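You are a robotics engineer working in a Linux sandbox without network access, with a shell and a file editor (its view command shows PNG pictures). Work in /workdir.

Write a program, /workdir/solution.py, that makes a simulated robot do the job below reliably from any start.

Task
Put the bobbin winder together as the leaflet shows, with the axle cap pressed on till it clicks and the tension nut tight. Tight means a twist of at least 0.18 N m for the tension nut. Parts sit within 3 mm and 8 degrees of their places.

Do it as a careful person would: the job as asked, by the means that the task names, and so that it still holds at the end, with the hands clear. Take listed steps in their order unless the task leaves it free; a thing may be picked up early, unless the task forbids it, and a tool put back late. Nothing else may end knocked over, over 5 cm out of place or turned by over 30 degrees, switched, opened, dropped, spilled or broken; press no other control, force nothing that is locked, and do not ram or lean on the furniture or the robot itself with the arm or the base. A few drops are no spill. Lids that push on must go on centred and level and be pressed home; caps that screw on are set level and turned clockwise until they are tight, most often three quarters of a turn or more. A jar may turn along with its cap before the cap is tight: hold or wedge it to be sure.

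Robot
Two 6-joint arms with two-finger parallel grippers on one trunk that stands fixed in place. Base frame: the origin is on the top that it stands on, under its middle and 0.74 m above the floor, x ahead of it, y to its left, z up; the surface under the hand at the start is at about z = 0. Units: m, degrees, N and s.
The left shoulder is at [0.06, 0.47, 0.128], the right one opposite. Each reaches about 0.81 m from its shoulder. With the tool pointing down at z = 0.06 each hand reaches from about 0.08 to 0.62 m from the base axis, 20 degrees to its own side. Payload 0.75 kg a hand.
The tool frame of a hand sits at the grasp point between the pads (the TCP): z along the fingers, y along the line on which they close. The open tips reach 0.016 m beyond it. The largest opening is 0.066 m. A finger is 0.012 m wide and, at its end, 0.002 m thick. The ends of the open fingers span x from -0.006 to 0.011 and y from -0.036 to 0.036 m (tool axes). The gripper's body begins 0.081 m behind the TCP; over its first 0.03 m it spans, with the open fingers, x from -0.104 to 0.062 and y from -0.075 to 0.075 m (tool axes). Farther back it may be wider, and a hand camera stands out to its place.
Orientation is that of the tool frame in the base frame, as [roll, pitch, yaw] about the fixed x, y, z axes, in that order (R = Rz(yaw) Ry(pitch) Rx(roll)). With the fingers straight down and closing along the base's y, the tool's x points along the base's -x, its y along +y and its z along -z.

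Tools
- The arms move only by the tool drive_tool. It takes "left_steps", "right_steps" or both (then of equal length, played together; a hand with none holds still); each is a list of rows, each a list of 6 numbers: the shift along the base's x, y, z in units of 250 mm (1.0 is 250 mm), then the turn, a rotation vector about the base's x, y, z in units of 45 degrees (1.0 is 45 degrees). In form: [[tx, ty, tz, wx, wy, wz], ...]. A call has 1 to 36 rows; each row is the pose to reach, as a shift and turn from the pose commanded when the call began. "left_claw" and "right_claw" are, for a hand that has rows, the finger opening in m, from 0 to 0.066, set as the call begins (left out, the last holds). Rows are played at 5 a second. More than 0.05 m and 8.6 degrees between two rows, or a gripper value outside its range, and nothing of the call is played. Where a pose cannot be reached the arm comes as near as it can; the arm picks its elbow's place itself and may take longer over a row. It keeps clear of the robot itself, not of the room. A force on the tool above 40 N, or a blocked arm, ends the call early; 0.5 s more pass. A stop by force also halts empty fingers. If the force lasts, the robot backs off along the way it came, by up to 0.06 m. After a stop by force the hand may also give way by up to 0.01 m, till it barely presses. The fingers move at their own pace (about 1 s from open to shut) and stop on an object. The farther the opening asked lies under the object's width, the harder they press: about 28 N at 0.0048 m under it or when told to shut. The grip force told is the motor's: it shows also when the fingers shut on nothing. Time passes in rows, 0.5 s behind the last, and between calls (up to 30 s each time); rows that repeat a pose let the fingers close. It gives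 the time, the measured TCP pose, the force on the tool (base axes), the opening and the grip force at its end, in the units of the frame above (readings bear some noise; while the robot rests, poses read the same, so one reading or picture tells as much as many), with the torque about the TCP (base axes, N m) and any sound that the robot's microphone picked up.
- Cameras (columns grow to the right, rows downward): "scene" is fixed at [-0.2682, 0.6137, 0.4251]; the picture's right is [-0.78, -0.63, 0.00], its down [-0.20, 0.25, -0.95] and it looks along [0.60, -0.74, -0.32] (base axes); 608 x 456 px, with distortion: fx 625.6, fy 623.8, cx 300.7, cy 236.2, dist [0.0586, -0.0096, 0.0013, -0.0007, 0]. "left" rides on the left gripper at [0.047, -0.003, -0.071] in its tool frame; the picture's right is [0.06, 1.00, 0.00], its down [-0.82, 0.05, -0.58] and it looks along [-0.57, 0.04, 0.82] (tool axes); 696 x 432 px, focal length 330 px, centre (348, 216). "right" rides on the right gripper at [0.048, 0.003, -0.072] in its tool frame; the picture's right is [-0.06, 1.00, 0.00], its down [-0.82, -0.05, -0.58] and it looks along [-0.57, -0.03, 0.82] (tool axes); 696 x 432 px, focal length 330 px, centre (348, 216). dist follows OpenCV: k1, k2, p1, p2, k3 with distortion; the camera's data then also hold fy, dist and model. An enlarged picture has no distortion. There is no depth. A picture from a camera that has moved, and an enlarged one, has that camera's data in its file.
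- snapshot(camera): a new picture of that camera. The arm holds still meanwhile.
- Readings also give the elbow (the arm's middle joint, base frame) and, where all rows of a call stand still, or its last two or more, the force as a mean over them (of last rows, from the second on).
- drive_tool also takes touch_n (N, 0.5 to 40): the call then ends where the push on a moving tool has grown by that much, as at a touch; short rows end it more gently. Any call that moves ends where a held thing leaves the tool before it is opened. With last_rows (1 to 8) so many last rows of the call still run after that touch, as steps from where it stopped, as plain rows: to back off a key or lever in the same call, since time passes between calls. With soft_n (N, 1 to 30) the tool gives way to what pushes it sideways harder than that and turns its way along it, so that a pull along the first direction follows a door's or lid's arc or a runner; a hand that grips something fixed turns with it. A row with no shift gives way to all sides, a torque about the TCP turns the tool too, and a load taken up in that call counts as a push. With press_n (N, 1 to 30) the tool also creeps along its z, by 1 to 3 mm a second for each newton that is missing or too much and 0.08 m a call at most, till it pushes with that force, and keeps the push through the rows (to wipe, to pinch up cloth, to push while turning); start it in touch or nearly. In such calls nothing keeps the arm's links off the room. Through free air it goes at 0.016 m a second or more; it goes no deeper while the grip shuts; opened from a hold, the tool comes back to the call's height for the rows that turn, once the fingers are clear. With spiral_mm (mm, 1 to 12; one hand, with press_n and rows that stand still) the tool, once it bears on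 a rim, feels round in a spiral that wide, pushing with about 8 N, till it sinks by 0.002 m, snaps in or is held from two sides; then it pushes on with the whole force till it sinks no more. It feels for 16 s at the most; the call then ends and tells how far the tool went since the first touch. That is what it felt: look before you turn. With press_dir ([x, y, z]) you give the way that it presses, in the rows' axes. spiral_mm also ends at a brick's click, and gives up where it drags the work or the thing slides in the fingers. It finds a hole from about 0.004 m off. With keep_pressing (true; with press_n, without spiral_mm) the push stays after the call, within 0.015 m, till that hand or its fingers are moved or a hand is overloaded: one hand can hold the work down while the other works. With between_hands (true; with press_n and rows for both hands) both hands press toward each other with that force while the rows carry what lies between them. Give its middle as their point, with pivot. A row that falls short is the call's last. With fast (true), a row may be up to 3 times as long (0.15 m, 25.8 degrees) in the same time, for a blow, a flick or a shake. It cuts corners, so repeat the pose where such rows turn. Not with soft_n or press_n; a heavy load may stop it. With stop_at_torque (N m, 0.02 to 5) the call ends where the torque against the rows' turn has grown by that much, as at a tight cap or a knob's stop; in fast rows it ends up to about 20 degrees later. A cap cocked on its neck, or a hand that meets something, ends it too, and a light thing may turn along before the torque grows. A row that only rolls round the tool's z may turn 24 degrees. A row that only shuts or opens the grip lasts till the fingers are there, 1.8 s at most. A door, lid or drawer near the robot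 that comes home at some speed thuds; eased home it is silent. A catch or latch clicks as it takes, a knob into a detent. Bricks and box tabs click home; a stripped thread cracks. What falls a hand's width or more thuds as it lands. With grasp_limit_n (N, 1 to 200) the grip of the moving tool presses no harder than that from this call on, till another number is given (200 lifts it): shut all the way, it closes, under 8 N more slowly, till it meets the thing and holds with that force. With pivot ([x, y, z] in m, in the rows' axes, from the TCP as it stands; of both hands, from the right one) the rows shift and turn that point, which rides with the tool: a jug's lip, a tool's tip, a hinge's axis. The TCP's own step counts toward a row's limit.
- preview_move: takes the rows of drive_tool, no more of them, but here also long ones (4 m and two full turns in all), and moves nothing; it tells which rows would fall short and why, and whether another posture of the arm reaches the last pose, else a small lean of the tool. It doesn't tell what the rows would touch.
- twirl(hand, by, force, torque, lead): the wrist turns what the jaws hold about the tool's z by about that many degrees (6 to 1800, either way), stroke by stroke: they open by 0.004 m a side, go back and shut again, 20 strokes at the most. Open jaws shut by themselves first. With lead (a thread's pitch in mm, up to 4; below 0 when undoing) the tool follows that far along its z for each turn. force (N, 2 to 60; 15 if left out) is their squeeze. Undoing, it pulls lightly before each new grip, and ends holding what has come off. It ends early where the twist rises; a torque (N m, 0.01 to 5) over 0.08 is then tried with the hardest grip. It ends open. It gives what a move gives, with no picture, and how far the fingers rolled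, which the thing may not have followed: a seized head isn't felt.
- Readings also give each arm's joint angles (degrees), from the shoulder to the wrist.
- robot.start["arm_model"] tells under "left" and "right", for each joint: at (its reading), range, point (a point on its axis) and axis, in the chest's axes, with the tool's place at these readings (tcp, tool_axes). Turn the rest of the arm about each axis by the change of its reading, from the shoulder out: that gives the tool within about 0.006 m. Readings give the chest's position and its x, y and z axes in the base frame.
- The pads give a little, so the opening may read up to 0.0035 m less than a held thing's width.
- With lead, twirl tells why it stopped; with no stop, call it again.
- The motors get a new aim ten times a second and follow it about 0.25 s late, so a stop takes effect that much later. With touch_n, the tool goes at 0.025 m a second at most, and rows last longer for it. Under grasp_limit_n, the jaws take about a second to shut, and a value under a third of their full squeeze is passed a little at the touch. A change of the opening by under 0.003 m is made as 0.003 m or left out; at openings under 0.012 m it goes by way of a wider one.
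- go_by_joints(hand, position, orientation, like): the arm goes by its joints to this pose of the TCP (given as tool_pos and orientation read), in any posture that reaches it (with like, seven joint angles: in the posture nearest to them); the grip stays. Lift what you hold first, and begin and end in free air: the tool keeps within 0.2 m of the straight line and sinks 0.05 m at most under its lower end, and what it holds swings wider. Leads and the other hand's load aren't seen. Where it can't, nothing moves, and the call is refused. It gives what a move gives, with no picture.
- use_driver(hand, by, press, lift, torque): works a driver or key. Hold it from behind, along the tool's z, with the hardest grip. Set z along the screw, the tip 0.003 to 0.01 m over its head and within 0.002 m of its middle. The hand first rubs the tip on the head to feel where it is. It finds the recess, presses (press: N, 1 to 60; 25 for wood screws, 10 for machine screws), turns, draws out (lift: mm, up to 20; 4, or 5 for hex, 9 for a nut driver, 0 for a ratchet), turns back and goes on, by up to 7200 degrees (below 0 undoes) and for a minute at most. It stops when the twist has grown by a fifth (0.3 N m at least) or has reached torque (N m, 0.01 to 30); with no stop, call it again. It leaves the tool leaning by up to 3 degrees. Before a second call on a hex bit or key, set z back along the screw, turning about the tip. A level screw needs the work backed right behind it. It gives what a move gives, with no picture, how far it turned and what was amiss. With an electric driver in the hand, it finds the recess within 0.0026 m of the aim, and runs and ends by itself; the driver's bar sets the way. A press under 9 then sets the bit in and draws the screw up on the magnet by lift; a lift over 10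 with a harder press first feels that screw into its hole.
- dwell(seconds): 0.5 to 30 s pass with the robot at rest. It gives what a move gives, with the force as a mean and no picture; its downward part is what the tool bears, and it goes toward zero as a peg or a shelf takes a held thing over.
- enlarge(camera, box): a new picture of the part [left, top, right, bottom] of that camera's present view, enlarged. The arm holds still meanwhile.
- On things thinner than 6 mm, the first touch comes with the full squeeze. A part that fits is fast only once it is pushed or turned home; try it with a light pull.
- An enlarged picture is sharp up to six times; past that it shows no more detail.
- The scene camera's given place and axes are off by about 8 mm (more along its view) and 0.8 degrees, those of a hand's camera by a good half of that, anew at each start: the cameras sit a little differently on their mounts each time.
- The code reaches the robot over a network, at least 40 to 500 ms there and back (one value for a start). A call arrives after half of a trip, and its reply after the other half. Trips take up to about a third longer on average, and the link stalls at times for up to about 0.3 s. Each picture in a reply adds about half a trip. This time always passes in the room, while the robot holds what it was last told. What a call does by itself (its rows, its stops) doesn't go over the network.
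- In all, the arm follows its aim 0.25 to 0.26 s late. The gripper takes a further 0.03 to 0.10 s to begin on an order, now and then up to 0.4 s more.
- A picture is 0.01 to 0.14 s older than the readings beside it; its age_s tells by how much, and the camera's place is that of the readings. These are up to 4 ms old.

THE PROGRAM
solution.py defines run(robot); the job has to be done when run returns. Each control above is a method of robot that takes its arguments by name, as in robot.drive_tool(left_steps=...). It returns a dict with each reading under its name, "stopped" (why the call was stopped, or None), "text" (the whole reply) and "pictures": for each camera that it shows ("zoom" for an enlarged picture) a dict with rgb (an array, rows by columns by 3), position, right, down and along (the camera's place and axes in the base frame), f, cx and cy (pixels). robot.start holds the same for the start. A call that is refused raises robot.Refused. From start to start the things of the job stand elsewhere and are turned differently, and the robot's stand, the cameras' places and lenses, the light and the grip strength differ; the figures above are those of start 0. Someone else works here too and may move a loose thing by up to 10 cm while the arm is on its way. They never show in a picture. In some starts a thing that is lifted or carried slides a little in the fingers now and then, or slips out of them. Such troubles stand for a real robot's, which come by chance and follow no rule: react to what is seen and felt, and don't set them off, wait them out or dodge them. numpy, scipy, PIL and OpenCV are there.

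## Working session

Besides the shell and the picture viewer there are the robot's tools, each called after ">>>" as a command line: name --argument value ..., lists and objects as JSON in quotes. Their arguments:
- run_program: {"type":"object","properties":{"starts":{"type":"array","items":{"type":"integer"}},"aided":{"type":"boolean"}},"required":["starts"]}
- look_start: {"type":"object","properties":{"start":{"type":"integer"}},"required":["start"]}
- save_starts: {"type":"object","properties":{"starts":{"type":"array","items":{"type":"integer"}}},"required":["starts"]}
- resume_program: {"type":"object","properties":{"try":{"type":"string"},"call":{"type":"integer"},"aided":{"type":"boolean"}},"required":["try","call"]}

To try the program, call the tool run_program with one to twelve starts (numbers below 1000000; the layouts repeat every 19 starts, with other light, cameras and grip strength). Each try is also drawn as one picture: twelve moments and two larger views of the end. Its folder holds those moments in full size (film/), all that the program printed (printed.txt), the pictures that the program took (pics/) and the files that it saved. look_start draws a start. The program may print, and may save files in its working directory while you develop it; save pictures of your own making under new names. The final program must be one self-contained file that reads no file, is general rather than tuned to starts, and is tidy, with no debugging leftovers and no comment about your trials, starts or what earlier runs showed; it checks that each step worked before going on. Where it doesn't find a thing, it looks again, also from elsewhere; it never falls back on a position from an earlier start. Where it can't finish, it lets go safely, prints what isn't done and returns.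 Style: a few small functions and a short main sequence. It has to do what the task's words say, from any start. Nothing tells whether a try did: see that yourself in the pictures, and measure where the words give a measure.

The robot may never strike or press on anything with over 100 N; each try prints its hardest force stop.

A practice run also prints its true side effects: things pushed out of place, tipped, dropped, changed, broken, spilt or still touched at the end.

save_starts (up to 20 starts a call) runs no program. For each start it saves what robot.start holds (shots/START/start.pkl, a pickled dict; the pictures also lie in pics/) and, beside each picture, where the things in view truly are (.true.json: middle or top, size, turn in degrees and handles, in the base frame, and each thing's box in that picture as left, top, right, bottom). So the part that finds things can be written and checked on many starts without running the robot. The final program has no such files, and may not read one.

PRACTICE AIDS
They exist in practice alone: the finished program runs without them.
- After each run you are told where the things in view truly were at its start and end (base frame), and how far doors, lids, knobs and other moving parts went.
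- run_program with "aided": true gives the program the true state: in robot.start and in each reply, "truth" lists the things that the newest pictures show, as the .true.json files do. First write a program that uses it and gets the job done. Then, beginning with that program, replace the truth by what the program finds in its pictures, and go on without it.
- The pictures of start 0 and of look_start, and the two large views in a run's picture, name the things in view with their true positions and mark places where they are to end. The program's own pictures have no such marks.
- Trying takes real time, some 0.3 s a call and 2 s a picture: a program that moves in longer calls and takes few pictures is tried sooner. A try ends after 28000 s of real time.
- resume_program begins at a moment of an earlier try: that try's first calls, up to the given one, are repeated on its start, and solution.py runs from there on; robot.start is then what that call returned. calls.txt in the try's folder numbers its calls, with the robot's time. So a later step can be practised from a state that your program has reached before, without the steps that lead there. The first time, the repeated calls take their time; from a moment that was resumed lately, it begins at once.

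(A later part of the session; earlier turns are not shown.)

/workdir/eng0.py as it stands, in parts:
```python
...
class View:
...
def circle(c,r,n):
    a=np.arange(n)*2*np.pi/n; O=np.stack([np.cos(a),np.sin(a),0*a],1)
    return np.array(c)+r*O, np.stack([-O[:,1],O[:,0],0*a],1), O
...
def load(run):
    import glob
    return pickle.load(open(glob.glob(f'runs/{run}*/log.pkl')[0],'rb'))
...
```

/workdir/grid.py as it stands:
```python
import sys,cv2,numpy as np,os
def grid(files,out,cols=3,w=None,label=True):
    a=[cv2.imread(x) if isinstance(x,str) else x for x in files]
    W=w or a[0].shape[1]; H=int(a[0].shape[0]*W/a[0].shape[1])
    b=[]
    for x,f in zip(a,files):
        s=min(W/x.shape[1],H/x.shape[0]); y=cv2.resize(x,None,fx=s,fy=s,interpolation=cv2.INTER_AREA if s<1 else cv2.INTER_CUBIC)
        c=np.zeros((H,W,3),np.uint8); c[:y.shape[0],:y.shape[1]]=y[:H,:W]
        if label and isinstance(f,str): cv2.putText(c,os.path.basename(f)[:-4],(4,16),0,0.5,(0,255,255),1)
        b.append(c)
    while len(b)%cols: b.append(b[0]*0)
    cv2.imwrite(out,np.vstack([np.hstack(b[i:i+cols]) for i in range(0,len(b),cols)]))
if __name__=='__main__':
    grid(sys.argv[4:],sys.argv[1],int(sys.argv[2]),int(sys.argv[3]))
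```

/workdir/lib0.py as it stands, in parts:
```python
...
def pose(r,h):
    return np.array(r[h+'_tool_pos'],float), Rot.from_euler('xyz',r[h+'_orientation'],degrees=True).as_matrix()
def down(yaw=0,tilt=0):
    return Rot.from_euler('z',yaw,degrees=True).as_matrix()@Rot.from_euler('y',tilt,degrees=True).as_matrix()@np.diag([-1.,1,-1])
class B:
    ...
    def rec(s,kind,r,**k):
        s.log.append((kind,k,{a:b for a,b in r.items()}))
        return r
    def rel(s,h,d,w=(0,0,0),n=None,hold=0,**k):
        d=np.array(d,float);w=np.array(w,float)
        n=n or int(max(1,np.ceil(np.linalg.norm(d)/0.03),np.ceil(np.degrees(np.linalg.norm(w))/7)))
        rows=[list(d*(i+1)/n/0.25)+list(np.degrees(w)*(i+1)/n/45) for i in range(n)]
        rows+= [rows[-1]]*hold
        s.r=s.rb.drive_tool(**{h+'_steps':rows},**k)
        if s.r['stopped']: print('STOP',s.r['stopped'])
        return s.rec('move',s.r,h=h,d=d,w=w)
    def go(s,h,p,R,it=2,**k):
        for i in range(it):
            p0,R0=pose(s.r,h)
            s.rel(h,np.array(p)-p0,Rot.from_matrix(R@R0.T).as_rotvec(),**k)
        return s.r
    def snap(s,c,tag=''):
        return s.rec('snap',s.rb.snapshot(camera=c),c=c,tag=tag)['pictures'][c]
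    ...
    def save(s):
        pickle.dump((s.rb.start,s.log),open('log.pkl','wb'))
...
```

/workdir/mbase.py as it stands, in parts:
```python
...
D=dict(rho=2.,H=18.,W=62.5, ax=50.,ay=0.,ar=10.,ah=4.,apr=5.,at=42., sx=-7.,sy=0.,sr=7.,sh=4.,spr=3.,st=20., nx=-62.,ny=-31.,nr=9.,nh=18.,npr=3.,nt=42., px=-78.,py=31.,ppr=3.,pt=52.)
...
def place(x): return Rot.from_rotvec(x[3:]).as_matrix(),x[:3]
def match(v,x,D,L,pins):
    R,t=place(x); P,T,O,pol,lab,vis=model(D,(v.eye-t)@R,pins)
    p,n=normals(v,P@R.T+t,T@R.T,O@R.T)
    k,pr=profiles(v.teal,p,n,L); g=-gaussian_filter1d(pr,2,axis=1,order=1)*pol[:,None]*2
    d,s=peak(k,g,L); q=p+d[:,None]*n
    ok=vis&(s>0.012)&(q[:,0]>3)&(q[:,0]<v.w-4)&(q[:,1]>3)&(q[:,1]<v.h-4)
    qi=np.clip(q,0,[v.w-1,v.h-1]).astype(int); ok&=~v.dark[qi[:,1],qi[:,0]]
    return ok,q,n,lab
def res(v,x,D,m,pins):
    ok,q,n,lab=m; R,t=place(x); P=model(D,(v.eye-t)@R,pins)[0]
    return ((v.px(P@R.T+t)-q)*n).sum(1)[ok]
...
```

```bash
cd /workdir; cat > an10.py <<'E'
from mbase import *
X,D2=pickle.load(open('X2.pkl','rb')); D.update(D2)
st,log=load('010')
def fitpose(g,x,Ls):
    x0=x.copy()
    for L in Ls:
        ms=[match(v,x,D,L,L<12) for v in g]
        for m in ms: m[0][m[3]==1]=False
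        x=least_squares(lambda x:np.concatenate([res(v,x,D,m,L<12) for v,m in zip(g,ms)]+[(x-x0)*[10,10,10,2,2,2]]),x,loss='cauchy',f_scale=L/4,x_scale=[1,1,1,5,5,5]).x
    return x
x=X[0]; cmd=np.zeros(3); first=None
for k,a,r in log:
    if k=='move': cmd=cmd+a['d']; m=r
    elif a['tag'] in('step','shake'):
        v=View(r['pictures']['right']); x=fitpose([v],x,(20,10,6,4,3) if first is None else (5,3,2))
        R,t=place(x); tp=np.array(m['right_tool_pos']); Rt=Rot.from_euler('xyz',m['right_orientation'],degrees=True).as_matrix()
        tcp=v.eye+np.array([[-1,0,0],[0,1,0],[0,0,-1]]).T@np.zeros(3)+Rt@np.array([-0.048,-0.003,0.072])
        tr=Rot.from_euler('z',-90,degrees=True).apply((tcp-t)@R)
        if first is None: first=(cmd.copy(),tp,tr)
        f=lambda q:' '.join('%6.1f'%u for u in q)
        print(a['tag'][:2],f((cmd-first[0])*1e3),'|',f((tp-first[1])*1e3),'|',f((tr-first[2])*1e3),'|',f(m['right_ft_force']),'|',f(np.degrees(Rot.from_matrix(R).as_euler('xyz'))))
E
python3 an10.py;  python3 grid.py v/a.png 2 696 $(ls runs/010*/pics/*.png | grep -v 000_| sort | head -10| sed -n '1p;2p;5p;6p;9p;10p')
```

```text
st    0.0    0.0    0.0 |    0.0    0.0    0.0 |    0.0    0.0    0.0 |    6.9   13.6    0.3 |   -4.5   -0.1  -88.1
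st    0.0    2.0    0.0 |   -0.6   -0.9    0.2 |   -0.3   -0.8    0.1 |    1.9    1.8   -2.6 |   -4.5   -0.1  -88.1
st    0.0    4.0    0.0 |   -1.5   -0.7    0.9 |   -1.1   -0.3    1.1 |   -2.1   -6.5   -3.7 |   -4.5   -0.1  -88.1
st    0.0    6.0    0.0 |   -1.4    1.4    3.9 |   -1.5    1.7    4.1 |   -3.5   -8.3   -4.1 |   -4.5   -0.1  -88.0
st    0.0    8.0    0.0 |   -2.2    4.4    7.5 |   -2.1    4.8    7.5 |   -4.9  -12.7   -2.6 |   -4.5   -0.1  -87.9
st    0.0   10.0    0.0 |   -1.8    6.6    7.3 |   -1.8    6.9    7.4 |   -5.4  -11.7   -2.1 |   -4.5   -0.1  -87.9
st    0.0   12.0    0.0 |   -2.7    9.0    7.4 |   -2.9    9.5    7.8 |   -5.0  -12.7   -2.1 |   -4.5   -0.1  -87.9
st    0.0   10.0    0.0 |   -2.4    9.5    7.6 |   -2.7   10.1    7.8 |    2.3    2.1    1.8 |   -4.5   -0.1  -87.9
st    0.0    8.0    0.0 |   -2.9    8.8    6.1 |   -3.0    9.1    6.2 |    3.4    8.8    2.7 |   -4.5   -0.1  -87.9
st    0.0    6.0    0.0 |   -3.9    6.8    1.5 |   -4.0    7.1    1.6 |    6.4   11.9    1.1 |   -4.5   -0.2  -88.0
st    0.0    4.0    0.0 |   -4.6    4.9   -0.3 |   -4.8    5.0   -0.3 |    6.5   13.3    0.7 |   -4.5   -0.1  -88.1
st    0.0    2.0    0.0 |   -5.5    3.0    0.1 |   -5.5    3.3    0.3 |    5.6   13.3    1.1 |   -4.5   -0.1  -88.1
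st    0.0    0.0    0.0 |   -5.4    0.9    0.3 |   -5.4    1.1    0.5 |    5.9   13.9    1.7 |   -4.5   -0.1  -88.1
st    0.0   -2.0    0.0 |   -5.3   -1.4    1.1 |   -5.0   -1.1    1.0 |    5.6   12.9    1.4 |   -4.5   -0.1  -88.1
st    0.0   -4.0    0.0 |   -5.7   -2.9    0.1 |   -5.7   -2.7    0.2 |    5.6   12.7    1.0 |   -4.5   -0.1  -88.1
st    0.0   -2.0    0.0 |   -5.8   -3.1    0.2 |   -5.7   -2.9    0.4 |    1.4    3.0   -2.7 |   -4.5   -0.1  -88.1
st    0.0    0.0    0.0 |   -5.7   -2.7    1.1 |   -5.6   -2.5    1.4 |   -3.1   -7.1   -3.1 |   -4.5   -0.1  -88.1
st    2.0    0.0    0.0 |   -5.1   -1.9    4.1 |   -5.0   -1.6    4.3 |   -4.8   -7.6   -1.9 |   -4.5   -0.1  -88.1
st    4.0    0.0    0.0 |   -2.7   -1.5    6.4 |   -2.7   -1.2    6.8 |   -5.6  -10.9   -3.2 |   -4.5   -0.1  -88.0
st    6.0    0.0    0.0 |   -0.9   -1.7    7.2 |   -0.7   -1.8    7.5 |   -6.6  -10.5   -2.3 |   -4.5   -0.1  -88.0
st    8.0    0.0    0.0 |    0.6   -2.5    7.7 |    0.8   -2.4    7.8 |   -6.1  -10.3   -3.3 |   -4.5   -0.1  -88.0
st   10.0    0.0    0.0 |    2.7   -2.4    7.5 |    3.0   -2.3    7.5 |   -6.8  -12.1   -3.8 |   -4.5   -0.1  -88.0
st   12.0    0.0    0.0 |    4.1   -1.5    8.0 |    4.1   -1.4    8.1 |   -6.6  -10.6   -1.8 |   -4.5   -0.0  -88.0
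st   10.0    0.0    0.0 |    4.9   -0.7    8.2 |    4.7   -0.7    8.3 |    0.0    0.1    0.6 |   -4.5   -0.0  -88.0
st    8.0    0.0    0.0 |    4.9   -0.8    7.1 |    4.9   -0.6    6.9 |    3.9    6.1    2.2 |   -4.5   -0.0  -88.0
st    6.0    0.0    0.0 |    3.9   -1.3    5.0 |    3.9   -1.0    5.0 |    4.3    7.4    2.6 |   -4.5   -0.0  -88.0
st    4.0    0.0    0.0 |    2.7   -1.4    3.6 |    2.7   -1.3    3.6 |    5.4    8.6    1.1 |   -4.5   -0.0  -88.0
st    2.0    0.0    0.0 |    0.6   -1.1    2.6 |    0.7   -0.9    3.1 |    7.1    9.7    2.1 |   -4.5   -0.1  -88.1
st    0.0    0.0    0.0 |   -1.3   -1.0    2.5 |   -1.3   -0.6    2.4 |    5.1   10.3    1.1 |   -4.5   -0.1  -88.0
st   -2.0    0.0    0.0 |   -3.8   -1.3   -0.3 |   -3.6   -1.0   -0.2 |    5.7   11.2    1.0 |   -4.5   -0.1  -88.1
st   -4.0    0.0    0.0 |   -4.7   -1.8   -0.7 |   -4.5   -1.5   -0.8 |    6.7   12.8    1.4 |   -4.5   -0.1  -88.1
st   -2.0    0.0    0.0 |   -4.9   -1.7   -0.6 |   -4.7   -1.5   -0.6 |    3.8    7.1   -0.8 |   -4.5   -0.1  -88.1
st    0.0    0.0    0.0 |   -5.1   -2.2   -0.4 |   -5.0   -2.2   -0.5 |   -1.9   -2.6   -2.5 |   -4.5   -0.1  -88.1
st    0.0    0.0    2.0 |   -5.5   -3.0    0.0 |   -5.3   -2.9    0.1 |   -1.5   -3.3   -3.9 |   -4.6   -0.1  -88.1
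st    0.0    0.0    4.0 |   -5.6   -2.9    1.4 |   -5.1   -2.6    1.6 |   -2.4   -2.6   -4.6 |   -4.5   -0.0  -88.1
st    0.0    0.0    6.0 |   -5.3   -2.6    3.9 |   -5.1   -2.4    3.7 |   -1.7   -3.1   -4.7 |   -4.6   -0.1  -88.0
st    0.0    0.0    8.0 |   -5.5   -3.0    5.0 |   -5.1   -2.8    4.9 |   -1.3   -1.6   -5.7 |   -4.5   -0.0  -88.0
st    0.0    0.0   10.0 |   -5.1   -2.6    7.8 |   -4.9   -2.5    7.9 |   -1.3   -1.6   -5.0 |   -4.6   -0.0  -88.0
st    0.0    0.0   12.0 |   -5.4   -3.0    9.4 |   -5.0   -2.7    9.4 |   -0.4   -1.2   -5.6 |   -4.6   -0.0  -88.0
st    0.0    0.0   10.0 |   -5.2   -2.6    9.9 |   -4.8   -2.4    9.9 |    0.1   -0.7   -2.8 |   -4.6   -0.1  -88.0
st    0.0    0.0    8.0 |   -4.5   -1.1    9.9 |   -4.2   -1.0   10.1 |    3.1    7.6    0.1 |   -4.5   -0.1  -88.0
st    0.0    0.0    6.0 |   -3.9   -0.2   10.1 |   -3.8   -0.1   10.2 |    3.2    5.5    0.4 |   -4.5   -0.1  -88.0
st    0.0    0.0    4.0 |   -3.6    0.5    9.1 |   -3.5    0.6    9.2 |    5.2    8.9    2.8 |   -4.5   -0.1  -88.0
st    0.0    0.0    2.0 |   -3.5    0.7    9.0 |   -3.3    0.7    9.1 |    2.3    5.7    1.7 |   -4.5   -0.1  -88.0
st    0.0    0.0    0.0 |   -3.8   -0.1    6.4 |   -3.7    0.2    6.3 |    3.9    8.9    2.7 |   -4.5   -0.1  -88.0
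st    0.0    0.0   -2.0 |   -3.5    0.5    5.9 |   -3.6    0.5    5.9 |    2.0    6.0    2.2 |   -4.5   -0.1  -88.0
st    0.0    0.0   -4.0 |   -3.6    0.2    3.6 |   -3.5    0.6    3.7 |    3.7    8.1    2.3 |   -4.5   -0.1  -88.1
st    0.0    0.0   -2.0 |   -3.7    0.0    3.5 |   -3.5    0.2    3.7 |    1.3    6.3    0.5 |   -4.5   -0.1  -88.1
st    0.0    0.0    0.0 |   -4.1   -0.9    3.6 |   -4.0   -0.8    3.6 |    1.1    3.6    0.0 |   -4.5   -0.1  -88.1
sh    0.0    0.0    0.0 |   -4.3   -1.2    6.7 |   -4.0   -1.2    7.0 |   -3.9   -6.4   -2.5 |   -4.5   -0.1  -88.0
sh    0.0    0.0    0.0 |   -3.9   -2.0    1.2 |   -3.8   -1.8    1.4 |    2.9    4.7   -0.5 |   -4.5   -0.1  -88.1
sh    0.0    1.0    0.0 |   -3.8   -1.0   -0.3 |   -3.8   -0.9   -0.3 |   -0.2   -0.9   -2.7 |   -4.5   -0.1  -88.1
sh    0.0    2.0    0.0 |   -4.5    1.0   -0.9 |   -4.5    1.1   -0.7 |    2.1    5.0   -1.2 |   -4.5   -0.1  -88.1
sh    0.0    1.0    0.0 |   -2.9   -0.4    5.7 |   -2.9   -0.2    5.9 |    0.4   -1.8   -0.5 |   -4.5   -0.1  -88.0
sh    1.0    1.0    0.0 |   -4.2    1.3    4.1 |   -4.3    1.4    4.2 |    1.9    3.4    0.0 |   -4.5   -0.1  -88.0
sh    0.0    1.0    0.0 |   -3.8   -1.0    3.3 |   -3.7   -1.0    3.5 |    0.3   -1.2    0.1 |   -4.5   -0.1  -88.1
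sh    0.0    1.0   -1.0 |   -5.0    0.3    3.7 |   -5.0    0.5    3.7 |    1.0    1.2   -0.3 |   -4.5   -0.1  -88.1
sh    0.0    1.0    0.0 |   -4.8   -1.6    1.5 |   -4.8   -1.6    1.7 |    0.5    1.0   -0.9 |   -4.5   -0.1  -88.1
```

View /workdir/v/a.png

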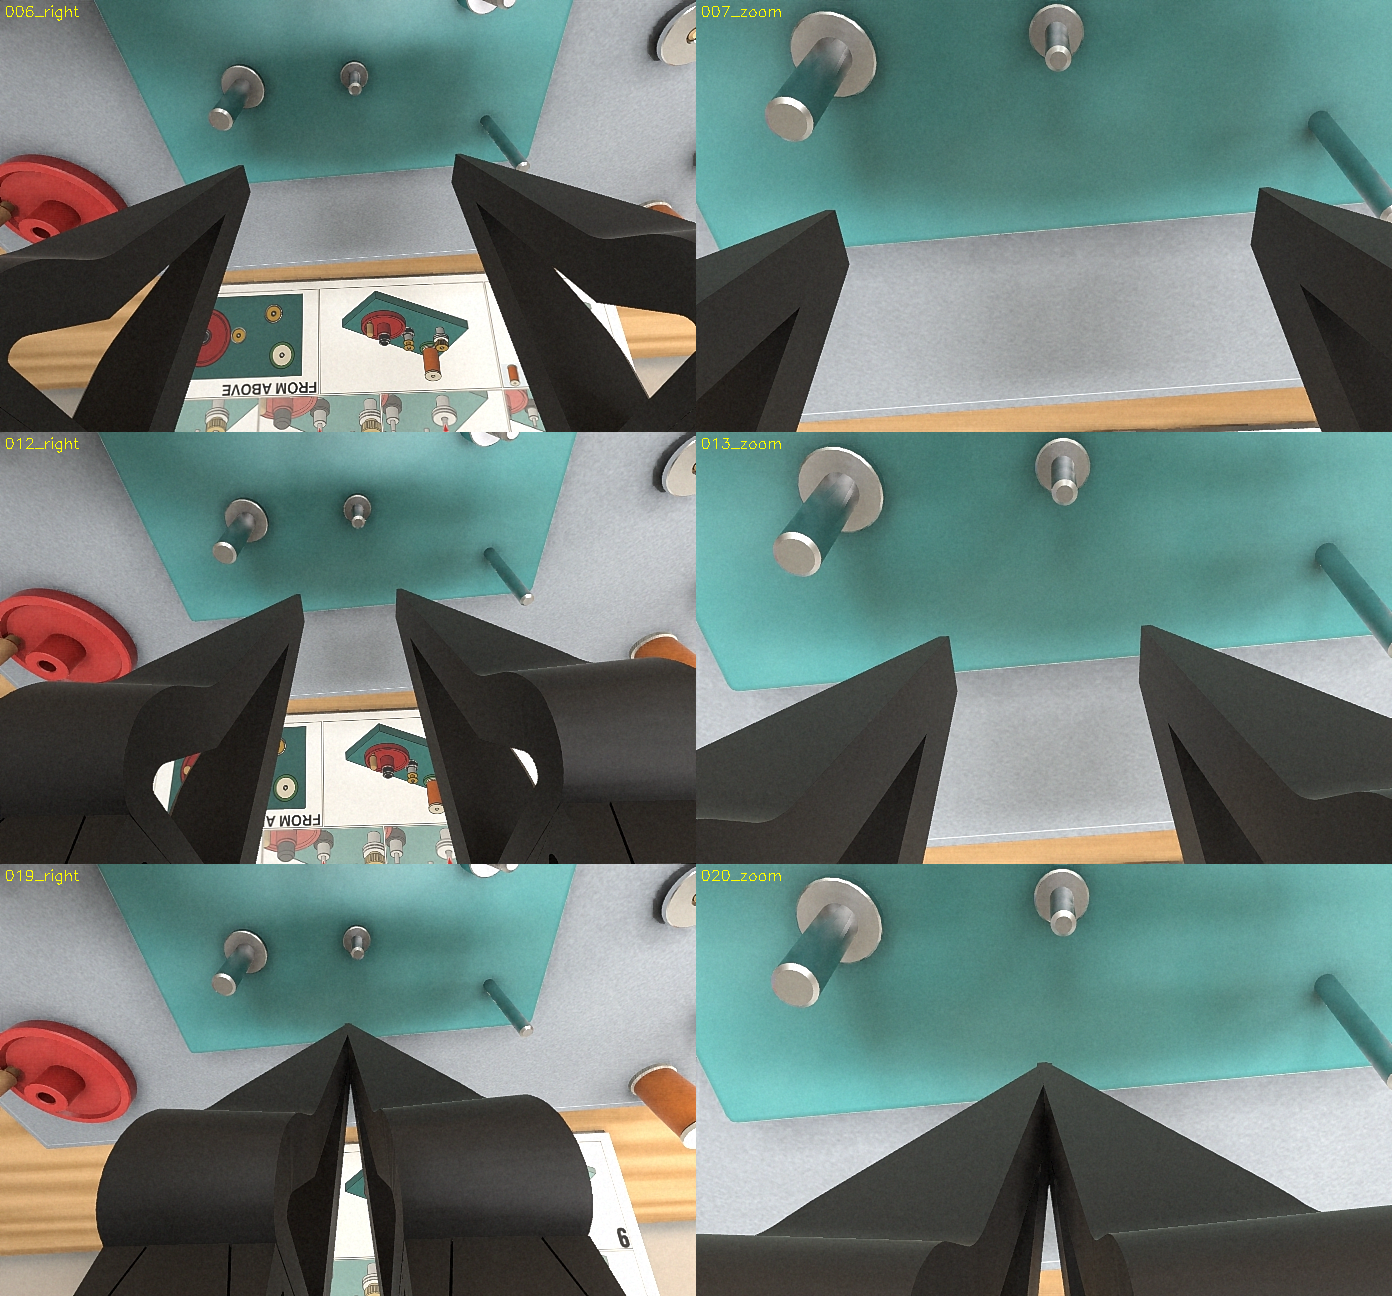

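```bash
cd /workdir; cat > kin0.py <<'E'
import numpy as np
from scipy.spatial.transform import Rotation as Rot
J=[0,1,3,4,5,6]
class Kin:
    def __init__(s,st,h):
        m=st['arm_model'][h]; c=np.array(st['chest position'])
        s.at=np.radians(m['at'])[J]; s.pt=np.array(m['point'])[J]+c; s.ax=np.array(m['axis'])[J]; s.ax/=np.linalg.norm(s.ax,axis=1)[:,None]
        s.tcp=np.array(m['tcp'])+c; s.R=Rot.from_matrix(np.array(m['tool_axes']).T).as_matrix()
    def fk(s,q):
        R=np.eye(3); t=np.zeros(3); A=[];P=[]
        for j in range(6):
            A.append(R@s.ax[j]);P.append(R@s.pt[j]+t)
            Q=Rot.from_rotvec(s.ax[j]*(q[j]-s.at[j])).as_matrix()
            t=t+R@(s.pt[j]-Q@s.pt[j]); R=R@Q
        p=R@s.tcp+t; A=np.array(A);P=np.array(P)
        return p,R@s.R,np.vstack([np.cross(A,p-P).T,A.T])
    def ik(s,p,R,q):
        q=np.array(q,float)
        for i in range(8):
            p0,R0,Jm=s.fk(q); q+=np.linalg.solve(Jm,np.r_[p-p0,Rot.from_matrix(R@R0.T).as_rotvec()])
        return q
E
cat > an10b.py <<'E'
from eng0 import *
from kin0 import *
st,log=load('010'); K=Kin(st,'right')
print(st['arm_model']['right'])
f=lambda q,n=2:' '.join('%6.*f'%(n,u) for u in q)
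cp=np.array(st['right_tool_pos']); cR=Rot.from_euler('xyz',st['right_orientation'],degrees=True).as_matrix()
for k,a,r in log:
    if k=='move' and a['h']=='right':
        cp=cp+a['d']; cR=Rot.from_rotvec(a['w']).as_matrix()@cR
        q0=np.radians(r['right_joint angles'])[J]; tp=np.array(r['right_tool_pos']); Rt=Rot.from_euler('xyz',r['right_orientation'],degrees=True).as_matrix()
        q=K.ik(tp,Rt,q0); qc=K.ik(cp,cR,q0); Jm=K.fk(q)[2]
        tau=Jm.T@np.r_[r['right_ft_force'],r['right_wrist_torque']]
        print(f(np.degrees(q)),'|',f(np.degrees(qc-q)),'|',f(tau),'|',f(np.degrees(q-q0),1))
E
python3 an10b.py | head -62
```

```text
{'at': [54.58, 30.64, 0.0, 47.19, 0.19, 103.51, 53.96], 'range': [[-175.0, 175.0], [-104.0, 70.0], [0.0, 0.0], [2.0, 178.0], [-175.0, 175.0], [-105.0, 126.0], [-175.0, 175.0]], 'point': [[0.06, -0.47, -0.048], [0.06, -0.47, 0.0], [0.06, -0.47, 0.0], [0.1783, -0.3037, 0.2278], [0.2916, -0.1443, 0.2699], [0.3483, -0.0647, 0.291], [0.3466, -0.0665, 0.1863]], 'axis': [[0.0, 0.0, 1.0], [-0.8149, 0.5796, 0.0], [0.0, 0.0, 0.0], [-0.8149, 0.5796, 0.0], [0.5666, 0.7966, 0.2108], [-0.8153, 0.5791, 0.0033], [-0.0163, -0.0173, -0.9997]], 'slides': [False, False, False, False, False, False, False], 'tcp': [0.3451, -0.0681, 0.0913], 'tool_axes': [[-0.9998, -0.0105, 0.0156], [-0.0108, 0.9998, -0.0171], [-0.0155, -0.0172, -0.9997]]}
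 61.36  30.11  64.67   0.10  84.93  60.99 |   0.02   0.12   0.33  -0.06  -0.14   0.33 |  -0.29  -1.32  -1.93  -0.09  -0.97  -0.13 |   -0.0    0.0   -0.0   -0.0   -0.1   -0.0
 61.35  30.13  65.36   0.14  84.35  61.08 |   0.06   0.22  -0.03  -0.15   0.29   0.57 |  -0.49  -1.62  -2.49  -0.23  -1.25  -0.15 |   -0.1    0.0    0.1    0.0   -0.0   -0.0
 61.36  30.17  65.37   0.09  84.39  61.09 |   0.05   0.19  -0.04  -0.10   0.26   0.56 |  -0.54  -1.10  -1.89  -0.25  -0.98  -0.14 |   -0.0    0.1   -0.0   -0.0   -0.0   -0.0
 61.33  30.15  65.34   0.12  84.79  61.26 |   0.08   0.20  -0.01  -0.14  -0.15   0.39 |  -0.13   0.82   1.98  -0.07   1.25  -0.15 |   -0.1   -0.0   -0.1    0.0   -0.0   -0.0
 61.36  30.14  65.35   0.03  84.74  61.50 |   0.05   0.21  -0.03  -0.05  -0.10   0.15 |   0.06   0.27   0.85   0.03   0.68  -0.13 |   -0.0   -0.1   -0.0    0.0    0.0   -0.1
 61.35  30.18  65.32   0.03  84.74  61.50 |   0.05   0.18   0.01  -0.05  -0.10   0.16 |   0.16   0.09   0.57   0.12   0.51  -0.04 |   -0.0   -0.0   -0.1    0.0    0.0   -0.1
 61.35  30.21  65.27   0.03  84.77  61.49 |   0.06   0.15   0.06  -0.05  -0.12   0.16 |  -0.22  -0.59   0.13   0.00   0.49  -0.02 |   -0.1    0.0   -0.1    0.0    0.1   -0.1
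 61.37  30.21  65.27  -0.06  84.94  61.53 |   0.03   0.15   0.06   0.05  -0.29   0.13 |   0.30   0.89   2.01   0.15   1.25  -0.04 |   -0.0    0.0   -0.0   -0.1    0.0   -0.1
 63.31  29.34  69.60  -0.14  81.66  63.18 |   0.14  -0.76   0.39   0.23  -0.30   0.31 |  -0.41  -0.32  -3.62  -0.20  -2.83  -0.12 |    0.0    0.0   -0.1   -0.0    0.1   -0.0
 63.33  28.49  70.08  -0.09  81.49  63.30 |   0.24  -0.81   0.22   0.36  -0.13   0.38 |   0.05  -0.21  -3.74  -0.11  -2.97  -0.07 |    0.0   -0.0   -0.1    0.0    0.1   -0.0
 63.35  28.42  70.16  -0.09  81.71  63.31 |   0.32  -0.35  -0.50   0.36  -0.09   0.47 |  -0.37   1.13   0.05  -0.25  -0.61  -0.07 |    0.1    0.0   -0.0    0.0    0.0    0.0
 63.45  28.35  70.14  -0.09  81.80  63.32 |   0.32   0.11  -1.13   0.36   0.08   0.57 |  -0.39   1.81   2.68  -0.30   1.28  -0.12 |    0.1   -0.1    0.1    0.0   -0.1    0.0
 63.54  28.43  69.42  -0.05  82.12  63.39 |   0.35   0.42  -1.06   0.31   0.01   0.60 |  -0.15   1.91   3.22  -0.20   1.64  -0.13 |   -0.1    0.0   -0.1    0.1    0.0   -0.0
 63.77  28.50  68.62  -0.05  82.41  63.63 |   0.21   0.75  -0.93   0.31  -0.01   0.47 |  -0.48   1.22   3.90  -0.27   2.62  -0.13 |   -0.0    0.0   -0.1    0.0    0.1    0.0
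 63.84  28.98  67.85  -0.05  82.69  63.70 |   0.24   0.68  -0.84   0.31  -0.02   0.50 |  -0.04   0.93   3.52  -0.13   2.44  -0.12 |    0.0    0.1   -0.1    0.0    0.1   -0.0
 64.04  29.30  67.30  -0.01  82.83  63.89 |   0.14   0.76  -0.96   0.27   0.11   0.41 |  -0.40   0.96   3.70  -0.32   2.61  -0.13 |   -0.1    0.0    0.1    0.1   -0.1   -0.0
 64.05  29.32  67.23  -0.05  82.75  63.91 |   0.03   0.33  -0.21   0.31  -0.08   0.29 |  -0.47  -0.82  -1.13  -0.27  -0.50  -0.10 |   -0.0   -0.1    0.0    0.0    0.0    0.0
 64.07  29.35  67.48  -0.05  82.70  63.92 |  -0.09  -0.09   0.21   0.31  -0.30   0.17 |   0.44  -1.25  -2.90   0.08  -1.76  -0.04 |   -0.0   -0.1   -0.0    0.0    0.1    0.0
 64.07  29.33  68.39  -0.05  82.25  63.92 |  -0.19  -0.47  -0.04   0.31  -0.12   0.07 |  -0.25  -0.51  -3.43  -0.15  -2.56  -0.02 |   -0.0   -0.1   -0.0    0.1   -0.1    0.0
 64.05  29.11  69.10  -0.05  81.98  63.90 |  -0.27  -0.65  -0.09   0.31  -0.11  -0.01 |  -0.08  -0.39  -3.71  -0.05  -2.86   0.07 |   -0.1    0.0    0.0    0.1   -0.0    0.0
 64.04  28.64  69.81  -0.05  81.75  63.90 |  -0.37  -0.57  -0.15   0.31  -0.13  -0.11 |   0.30  -0.54  -3.71   0.14  -2.75   0.09 |   -0.1   -0.1    0.0    0.1   -0.1   -0.0
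 63.93  28.24  70.44  -0.05  81.52  63.88 |  -0.36  -0.56  -0.14   0.31  -0.15  -0.20 |   0.32  -0.84  -4.07   0.12  -2.88   0.08 |    0.0    0.0   -0.1    0.1    0.1   -0.0
 63.78  27.71  71.16  -0.00  81.24  63.83 |  -0.31  -0.41  -0.22   0.27  -0.12  -0.25 |   0.19  -0.70  -3.78   0.12  -2.71   0.14 |   -0.0   -0.1    0.1   -0.0    0.0    0.0
 63.74  27.42  71.83  -0.00  80.86  63.79 |  -0.38  -0.51  -0.27   0.27   0.01  -0.32 |   0.18  -0.49  -3.61   0.07  -2.64   0.11 |   -0.1    0.0    0.0   -0.0   -0.0   -0.0
 63.76  27.43  71.78  -0.05  80.98  63.82 |  -0.30  -0.14  -0.85   0.31   0.14  -0.24 |  -0.08   1.18  -0.13  -0.02  -0.77   0.12 |   -0.0    0.0   -0.1   -0.0    0.1    0.0
 63.75  27.42  71.63  -0.00  81.05  63.80 |  -0.18   0.26  -1.33   0.27   0.31  -0.12 |  -0.20   1.41   2.67  -0.08   1.38   0.02 |   -0.0    0.0   -0.1   -0.0    0.1    0.0
 63.73  27.37  71.14  -0.00  81.37  63.78 |  -0.37   0.51  -1.16   0.27   0.12  -0.31 |   0.37   0.87   2.64   0.17   1.68   0.09 |   -0.1   -0.0    0.0   -0.0   -0.0   -0.0
 63.50  27.43  70.59  -0.00  81.64  63.55 |  -0.35   0.64  -0.93   0.27  -0.02  -0.29 |  -0.05   1.48   3.79  -0.00   2.33   0.12 |    0.0    0.0   -0.1   -0.0    0.0   -0.1
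 63.32  27.44  70.42  -0.05  81.66  63.37 |  -0.38   0.82  -1.09   0.32   0.09  -0.32 |   0.46   1.04   3.55   0.18   2.36   0.12 |    0.0    0.0   -0.1   -0.0   -0.0   -0.0
 63.12  27.42  70.36  -0.05  81.74  63.17 |  -0.38   1.05  -1.36   0.32   0.14  -0.33 |   0.27   1.57   3.80   0.09   2.33   0.11 |    0.0    0.0   -0.0   -0.0    0.0    0.1
 62.91  27.65  70.02  -0.04  81.86  62.86 |  -0.38   1.02  -1.35   0.32   0.16  -0.22 |   0.13   1.78   4.35   0.04   2.66   0.13 |    0.0   -0.0   -0.1   -0.0    0.1   -0.0
 62.81  27.95  69.43  -0.04  82.15  62.76 |  -0.48   0.92  -1.10   0.32   0.01  -0.32 |   0.39   0.80   3.41   0.18   2.39   0.11 |    0.0    0.1   -0.1   -0.0    0.0   -0.0
 62.75  28.11  69.12   0.00  82.20  62.70 |  -0.22   0.56  -0.46   0.27  -0.18  -0.05 |  -0.07  -0.13  -0.04  -0.03   0.15   0.09 |   -0.0    0.0   -0.1    0.0    0.1   -0.0
 62.76  28.02  69.48  -0.04  81.79  62.71 |  -0.03   0.44  -0.48   0.31   0.09   0.14 |  -0.31  -0.97  -2.25  -0.19  -1.32  -0.02 |   -0.0    0.0   -0.0   -0.0    0.1    0.0
 62.82  27.99  69.94   0.00  81.50  62.67 |   0.12   0.28  -0.61   0.27   0.25   0.39 |  -0.12  -1.18  -2.70  -0.16  -1.57  -0.10 |    0.0   -0.0    0.0    0.0    0.0   -0.0
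 62.94  28.06  70.09   0.00  81.51  62.69 |   0.21   0.00  -0.43   0.27   0.11   0.57 |  -0.33  -0.43  -2.61  -0.27  -1.86  -0.11 |   -0.1    0.1   -0.1    0.0    0.1   -0.0
 63.20  28.01  70.36  -0.05  81.37  62.95 |   0.17  -0.14  -0.38   0.31   0.12   0.52 |  -0.84  -1.00  -3.40  -0.43  -2.26  -0.12 |   -0.0    0.0    0.1   -0.0   -0.0   -0.1
 63.38  27.95  70.48  -0.00  81.45  63.23 |   0.19  -0.27  -0.18   0.27  -0.08   0.45 |   0.12  -0.53  -3.04  -0.03  -2.21  -0.09 |   -0.0   -0.0   -0.0   -0.0    0.0    0.0
 63.63  27.92  71.08  -0.00  81.10  63.47 |   0.15  -0.43  -0.47   0.27   0.14   0.42 |   0.10  -0.55  -3.34  -0.02  -2.45  -0.16 |    0.0    0.0   -0.0   -0.0    0.0   -0.0
 63.70  27.75  71.44  -0.00  80.92  63.54 |   0.30  -0.45  -0.51   0.26   0.20   0.56 |  -0.02  -0.68  -3.84  -0.11  -2.74  -0.14 |   -0.0   -0.1   -0.1   -0.0    0.0   -0.1
 63.72  27.75  71.42  -0.00  80.94  63.57 |   0.06  -0.26  -0.81   0.27   0.30   0.32 |  -0.10   0.26  -1.81  -0.05  -1.66  -0.03 |    0.0    0.0   -0.1   -0.0    0.0   -0.0
 63.72  27.79  71.31  -0.00  81.23  63.56 |  -0.15  -0.11  -1.01   0.27   0.14   0.12 |   0.24   1.14   1.41   0.07   0.52   0.03 |    0.0    0.1   -0.2   -0.0    0.1   -0.0
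 63.72  27.75  71.30  -0.00  81.50  63.56 |  -0.15  -0.13  -1.28   0.27   0.21   0.12 |  -0.06   1.82   1.93  -0.02   0.60   0.00 |    0.0    0.1   -0.1   -0.0    0.1   -0.0
 63.73  27.72  71.09  -0.00  81.75  63.58 |  -0.16  -0.15  -1.37   0.27   0.31   0.10 |   0.47   2.11   2.04   0.14   0.52   0.02 |    0.0    0.0   -0.0   -0.0    0.0   -0.0
 63.72  27.72  70.60  -0.00  82.23  63.56 |  -0.15  -0.21  -1.17   0.27   0.18   0.12 |   0.00   2.22   2.16   0.02   0.61   0.07 |    0.0    0.0   -0.1   -0.0    0.1   -0.0
 63.74  27.66  70.49  -0.05  82.49  63.59 |  -0.16  -0.20  -1.36   0.31   0.27   0.10 |   0.22   2.69   2.07   0.06   0.30   0.00 |    0.0   -0.0   -0.0   -0.0   -0.0   -0.0
 63.71  27.69  69.90  -0.05  83.06  63.57 |  -0.14  -0.28  -1.07   0.31   0.06   0.12 |   0.21   2.31   1.83   0.06   0.26   0.01 |    0.0   -0.0   -0.0   -0.0    0.1   -0.0
 63.71  27.64  69.67  -0.00  83.46  63.55 |  -0.14  -0.28  -1.16   0.27   0.00   0.14 |  -0.10   2.61   1.84  -0.05   0.12   0.02 |    0.0   -0.1   -0.0   -0.0    0.1   -0.0
 63.72  27.62  69.61  -0.05  83.42  63.58 |  -0.15  -0.21  -0.78   0.31  -0.30   0.11 |  -0.19   1.50   1.10  -0.12   0.24   0.00 |    0.0    0.0    0.0   -0.0    0.0   -0.0
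 63.73  27.64  69.57  -0.05  82.98  63.58 |  -0.16  -0.19  -0.44   0.31  -0.22   0.10 |   0.33   0.06  -1.88   0.11  -1.54  -0.04 |    0.0    0.0   -0.0   -0.0    0.1   -0.0
 63.70  27.63  69.55  -0.00  82.70  63.54 |  -0.12  -0.12  -0.12   0.27  -0.29   0.14 |  -0.19  -0.06  -1.50  -0.11  -1.14  -0.02 |   -0.0    0.0   -0.1   -0.0    0.0   -0.1
 63.70  27.66  69.70  -0.00  82.30  63.55 |  -0.13  -0.09   0.02   0.27  -0.24   0.14 |  -0.33  -1.24  -3.15  -0.17  -1.92  -0.02 |    0.0    0.1   -0.1   -0.0    0.1   -0.1
 63.72  27.61  69.80  -0.05  82.11  63.67 |  -0.15   0.01   0.21   0.32  -0.40   0.01 |   0.18  -0.70  -1.83   0.06  -1.09   0.05 |    0.0    0.0    0.0   -0.1    0.0    0.1
 63.67  27.53  70.43   0.04  81.61  63.61 |  -0.10   0.15  -0.13   0.23  -0.25   0.07 |   0.16  -1.21  -3.01   0.09  -1.80   0.06 |   -0.0   -0.1    0.0    0.0    0.0    0.0
 63.69  27.59  70.43  -0.01  81.42  63.64 |  -0.12   0.15   0.16   0.27  -0.40   0.04 |   0.41  -0.99  -2.06   0.17  -1.15   0.02 |   -0.0   -0.0   -0.1   -0.0    0.0    0.0
 63.67  27.53  70.97   0.04  80.84  63.61 |  -0.10   0.28  -0.11   0.23  -0.17   0.07 |   0.15  -1.03  -2.71   0.10  -1.64  -0.01 |   -0.0   -0.1    0.1    0.0    0.0    0.0
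 63.69  27.55  70.96  -0.01  80.93  63.63 |  -0.11   0.19  -0.37   0.27   0.09   0.05 |   0.78  -0.37  -1.76   0.29  -1.34   0.02 |   -0.0   -0.1   -0.0   -0.0    0.0    0.0
 63.70  27.57  70.90  -0.05  81.27  63.65 |  -0.13   0.11  -0.60   0.32   0.09   0.03 |   0.26  -0.15  -1.04   0.13  -0.87   0.04 |   -0.0   -0.0   -0.1   -0.0    0.1    0.1
 63.69  27.33  70.70  -0.00  81.63  63.63 |  -0.12   0.35  -0.40   0.27  -0.26   0.05 |   0.29   1.13   2.44   0.13   1.38   0.03 |   -0.0    0.0   -0.1   -0.0    0.0    0.0
 63.60  27.72  71.11  -0.00  81.27  63.45 |  -0.03  -0.04  -0.81   0.27   0.10   0.23 |  -0.19   0.27  -1.13  -0.10  -1.03  -0.06 |    0.0    0.0   -0.1   -0.0    0.1   -0.1
 63.62  28.07  70.82   0.04  81.34  63.46 |  -0.00  -0.20  -0.84   0.22   0.15   0.27 |  -0.12   1.20   0.88  -0.04   0.04   0.01 |    0.0    0.1   -0.2    0.0    0.1   -0.0
```

```bash
cd /workdir; cat lib0.py kin0.py - > solution.py <<'E'
def run(robot):
    b=B(robot)
    b.go('left',[0.25,0.3,0.25],down(),1)
    h='right'
    b.go(h,[0.28,-0.1,0.15],down(),1)
    K=Kin(robot.start,h)
    cp,cR=pose(robot.start,h)
    for k,a,r in b.log:
        if a['h']==h: cp=cp+a['d']; cR=Rot.from_rotvec(a['w']).as_matrix()@cR
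    qc=K.ik(cp,cR,np.radians(b.r[h+'_joint angles'])[J])
    def step(dq,hold=0):
        nonlocal qc
        p0,R0,_=K.fk(qc); qc=qc+np.radians(dq); p1,R1,_=K.fk(qc)
        b.rel(h,p1-p0,Rot.from_matrix(R1@R0.T).as_rotvec(),hold=hold)
    for rep in range(2):
        for s in (1,-1):
            for i in range(30): step(s*0.12*np.array([1,1,1,1,1,1.]))
    for i in range(12): step(np.zeros(6))
    for i in range(4): b.r=robot.dwell(seconds=3); b.rec('move',b.r,h=h,d=np.zeros(3),w=np.zeros(3))
    for rep in range(5):
        for s in (1,-1):
            step(s*3*np.ones(6),hold=rep)
            step(np.zeros(6))
    b.save()
E
```

```text
(no output)
```

>>> run_program --starts '[3]' --aided true

```text
start 3: the program ran to its end; ended at 143 s after 158 calls; force stops 0; side effects: none; picture: runs/011_start3/film.png
truly, at the start (base frame, m): winder base middle [0.292, -0.022, 0.042], turned -90.0 degrees; crank wheel middle [0.372, -0.238, 0.027], turned -110.0 degrees; tyred spindle middle [0.183, -0.088, 0.027], turned -105.0 degrees; brass bobbin middle [0.222, -0.192, 0.02], turned -90.0 degrees; tension disc middle [0.292, 0.228, 0.016], turned -90.0 degrees; tension disc middle [0.292, 0.158, 0.016], turned -90.0 degrees; spool felt middle [0.367, 0.228, 0.017], turned -90.0 degrees; thread spool middle [0.426, 0.203, 0.034], turned 70.0 degrees; axle cap middle [0.197, -0.011, 0.014], turned -30.0 degrees; tension nut middle [0.153, 0.124, 0.014], turned -60.0 degrees; bobbin winder board middle [0.292, -0.022, 0.009], turned -90.0 degrees; bobbin winder leaflet middle [0.577, -0.017, 0.133], turned -92.0 degrees
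truly, at the end (base frame, m): winder base middle [0.292, -0.022, 0.042], turned -90.0 degrees; crank wheel middle [0.372, -0.238, 0.027], turned -110.0 degrees; tyred spindle middle [0.183, -0.088, 0.027], turned -105.0 degrees; brass bobbin middle [0.222, -0.192, 0.02], turned -90.0 degrees; tension disc middle [0.292, 0.228, 0.016], turned -90.0 degrees; tension disc middle [0.292, 0.158, 0.016], turned -90.0 degrees; spool felt middle [0.367, 0.228, 0.017], turned -90.0 degrees; thread spool middle [0.426, 0.203, 0.034], turned 70.0 degrees; axle cap middle [0.197, -0.011, 0.014], turned -30.0 degrees; tension nut middle [0.153, 0.124, 0.014], turned -60.0 degrees; bobbin winder board middle [0.292, -0.022, 0.009], turned -90.0 degrees; bobbin winder leaflet middle [0.577, -0.017, 0.133], turned -92.0 degrees; blue toddler t-shirt middle [0.339, -0.506, 0.032], its own corners (two of the hem, then the upper outer ends) [[0.418, -0.502, 0.001], [0.346, -0.51, 0.001], [0.29, -0.408, 0.001], [0.394, -0.583, 0.001]], the middle of its top edge [0.255, -0.483, 0.005], 20% lying open
```

```bash
cd /workdir; cat > plot.py <<'E'
import numpy as np,cv2
def plot(series,W=900,H=200,title=''):
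    im=np.full((H,W,3),255,np.uint8)
    xs=np.concatenate([s[0] for s in series]); ys=np.concatenate([s[1] for s in series])
    x0,x1,y0,y1=xs.min(),xs.max(),ys.min(),ys.max()
    cols=[(255,0,0),(0,0,255),(0,150,0),(200,0,200),(0,150,200),(0,0,0)]
    for k,(x,y) in enumerate(series):
        p=np.stack([10+(np.array(x)-x0)/(x1-x0+1e-9)*(W-20),H-10-(np.array(y)-y0)/(y1-y0+1e-9)*(H-30)],1).astype(int)
        cv2.polylines(im,[p],False,cols[k%6],1,cv2.LINE_AA)
        for q in p: cv2.circle(im,tuple(q),2,cols[k%6],-1)
    cv2.putText(im,f'{title} x[{x0:.2f},{x1:.2f}] y[{y0:.2f},{y1:.2f}]',(5,14),0,0.5,(0,0,0),1); cv2.rectangle(im,(0,0),(W-1,H-1),(150,150,150))
    return im
E
cat > an11.py <<'E'
from eng0 import *
from kin0 import *
from plot import plot
st,log=load('011'); K=Kin(st,'right')
cp=np.array(st['right_tool_pos']); cR=Rot.from_euler('xyz',st['right_orientation'],degrees=True).as_matrix()
Q=[];C=[]
for k,a,r in log:
    if k=='move' and a['h']=='right':
        cp=cp+a['d']; cR=Rot.from_rotvec(a['w']).as_matrix()@cR
        q0=np.radians(r['right_joint angles'])[J]; tp=np.array(r['right_tool_pos']); Rt=Rot.from_euler('xyz',r['right_orientation'],degrees=True).as_matrix()
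        Q.append(K.ik(tp,Rt,q0)); C.append(K.ik(cp,cR,q0))
Q=np.degrees(Q);C=np.degrees(C); n=np.arange(len(Q))
cv2.imwrite('v/a.png',np.vstack([np.hstack([plot([(n,(C-Q)[:,j])],900,180,f'c-q {j+1}'),plot([(C[1:61,j],Q[1:61,j]),(C[61:121,j],Q[61:121,j])],400,180,'q vs c')]) for j in range(6)]))
E
python3 an11.py
```

```text
(no output)
```

View /workdir/v/a.png

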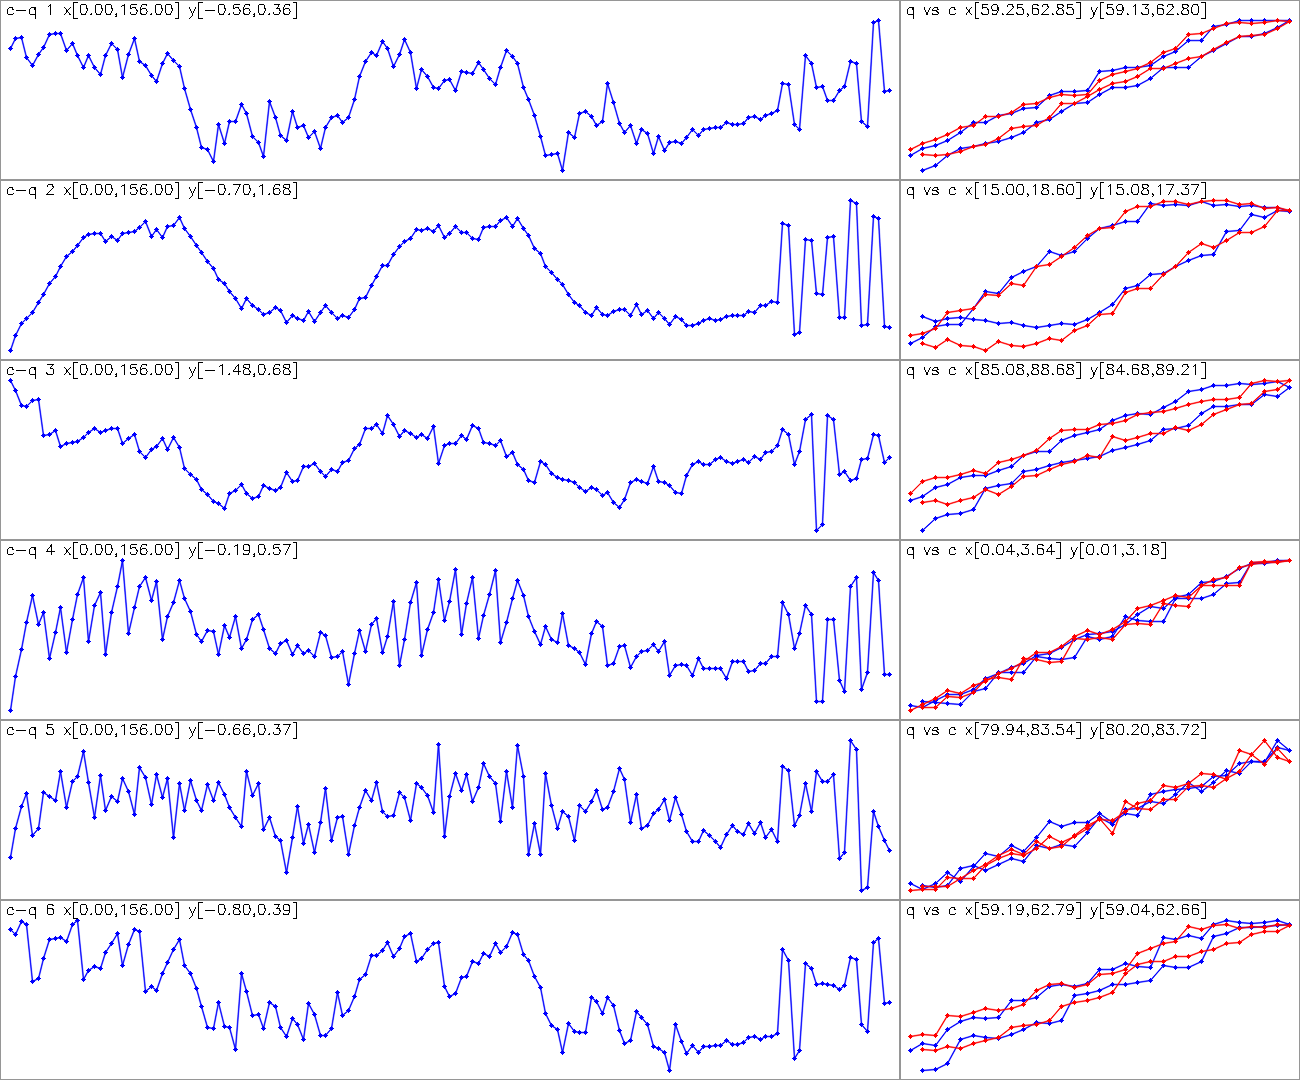

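```bash
cd /workdir
cat lib0.py - > solution.py <<'E'
def run(robot):
    b=B(robot)
    T={t['name']:t for t in robot.start['truth']}
    c=np.array(T['winder base']['centre'])
    b.go('left',[0.25,0.3,0.25],down(),1)
    for h in ('right','left'):
        s=1 if h=='right' else -1
        for (x,y,z),yaw,tilt in (((0,0,.16),0,0),((0,0,.16),45,0),((0,-.03,.16),90,0),((0.02,-.03,.16),135,0),((0,0,.16),-45,0),((-.03,0.02,.12),0,0),((-.04,0,.25),0,0),((0.06,0,.2),0,25),
                 ((0,-.12,.14),60,0),((0.07,-.15,.16),100,0),((-.1,-.12,.14),40,0),((-.08,-.2,.2),60,0),((0.0,-.2,.12),90,-20),((-.08,-.05,.14),10,-20),((0,0,.16),0,0)):
            p=[c[0]+x,c[1]+s*y,z]
            b.go(h,p,down(s*yaw,tilt),1)
            b.snap(h,'base')
        b.go(h,[0.28,-0.3*s,0.25],down(),1)
    b.save()
E
```

```text
(no output)
```

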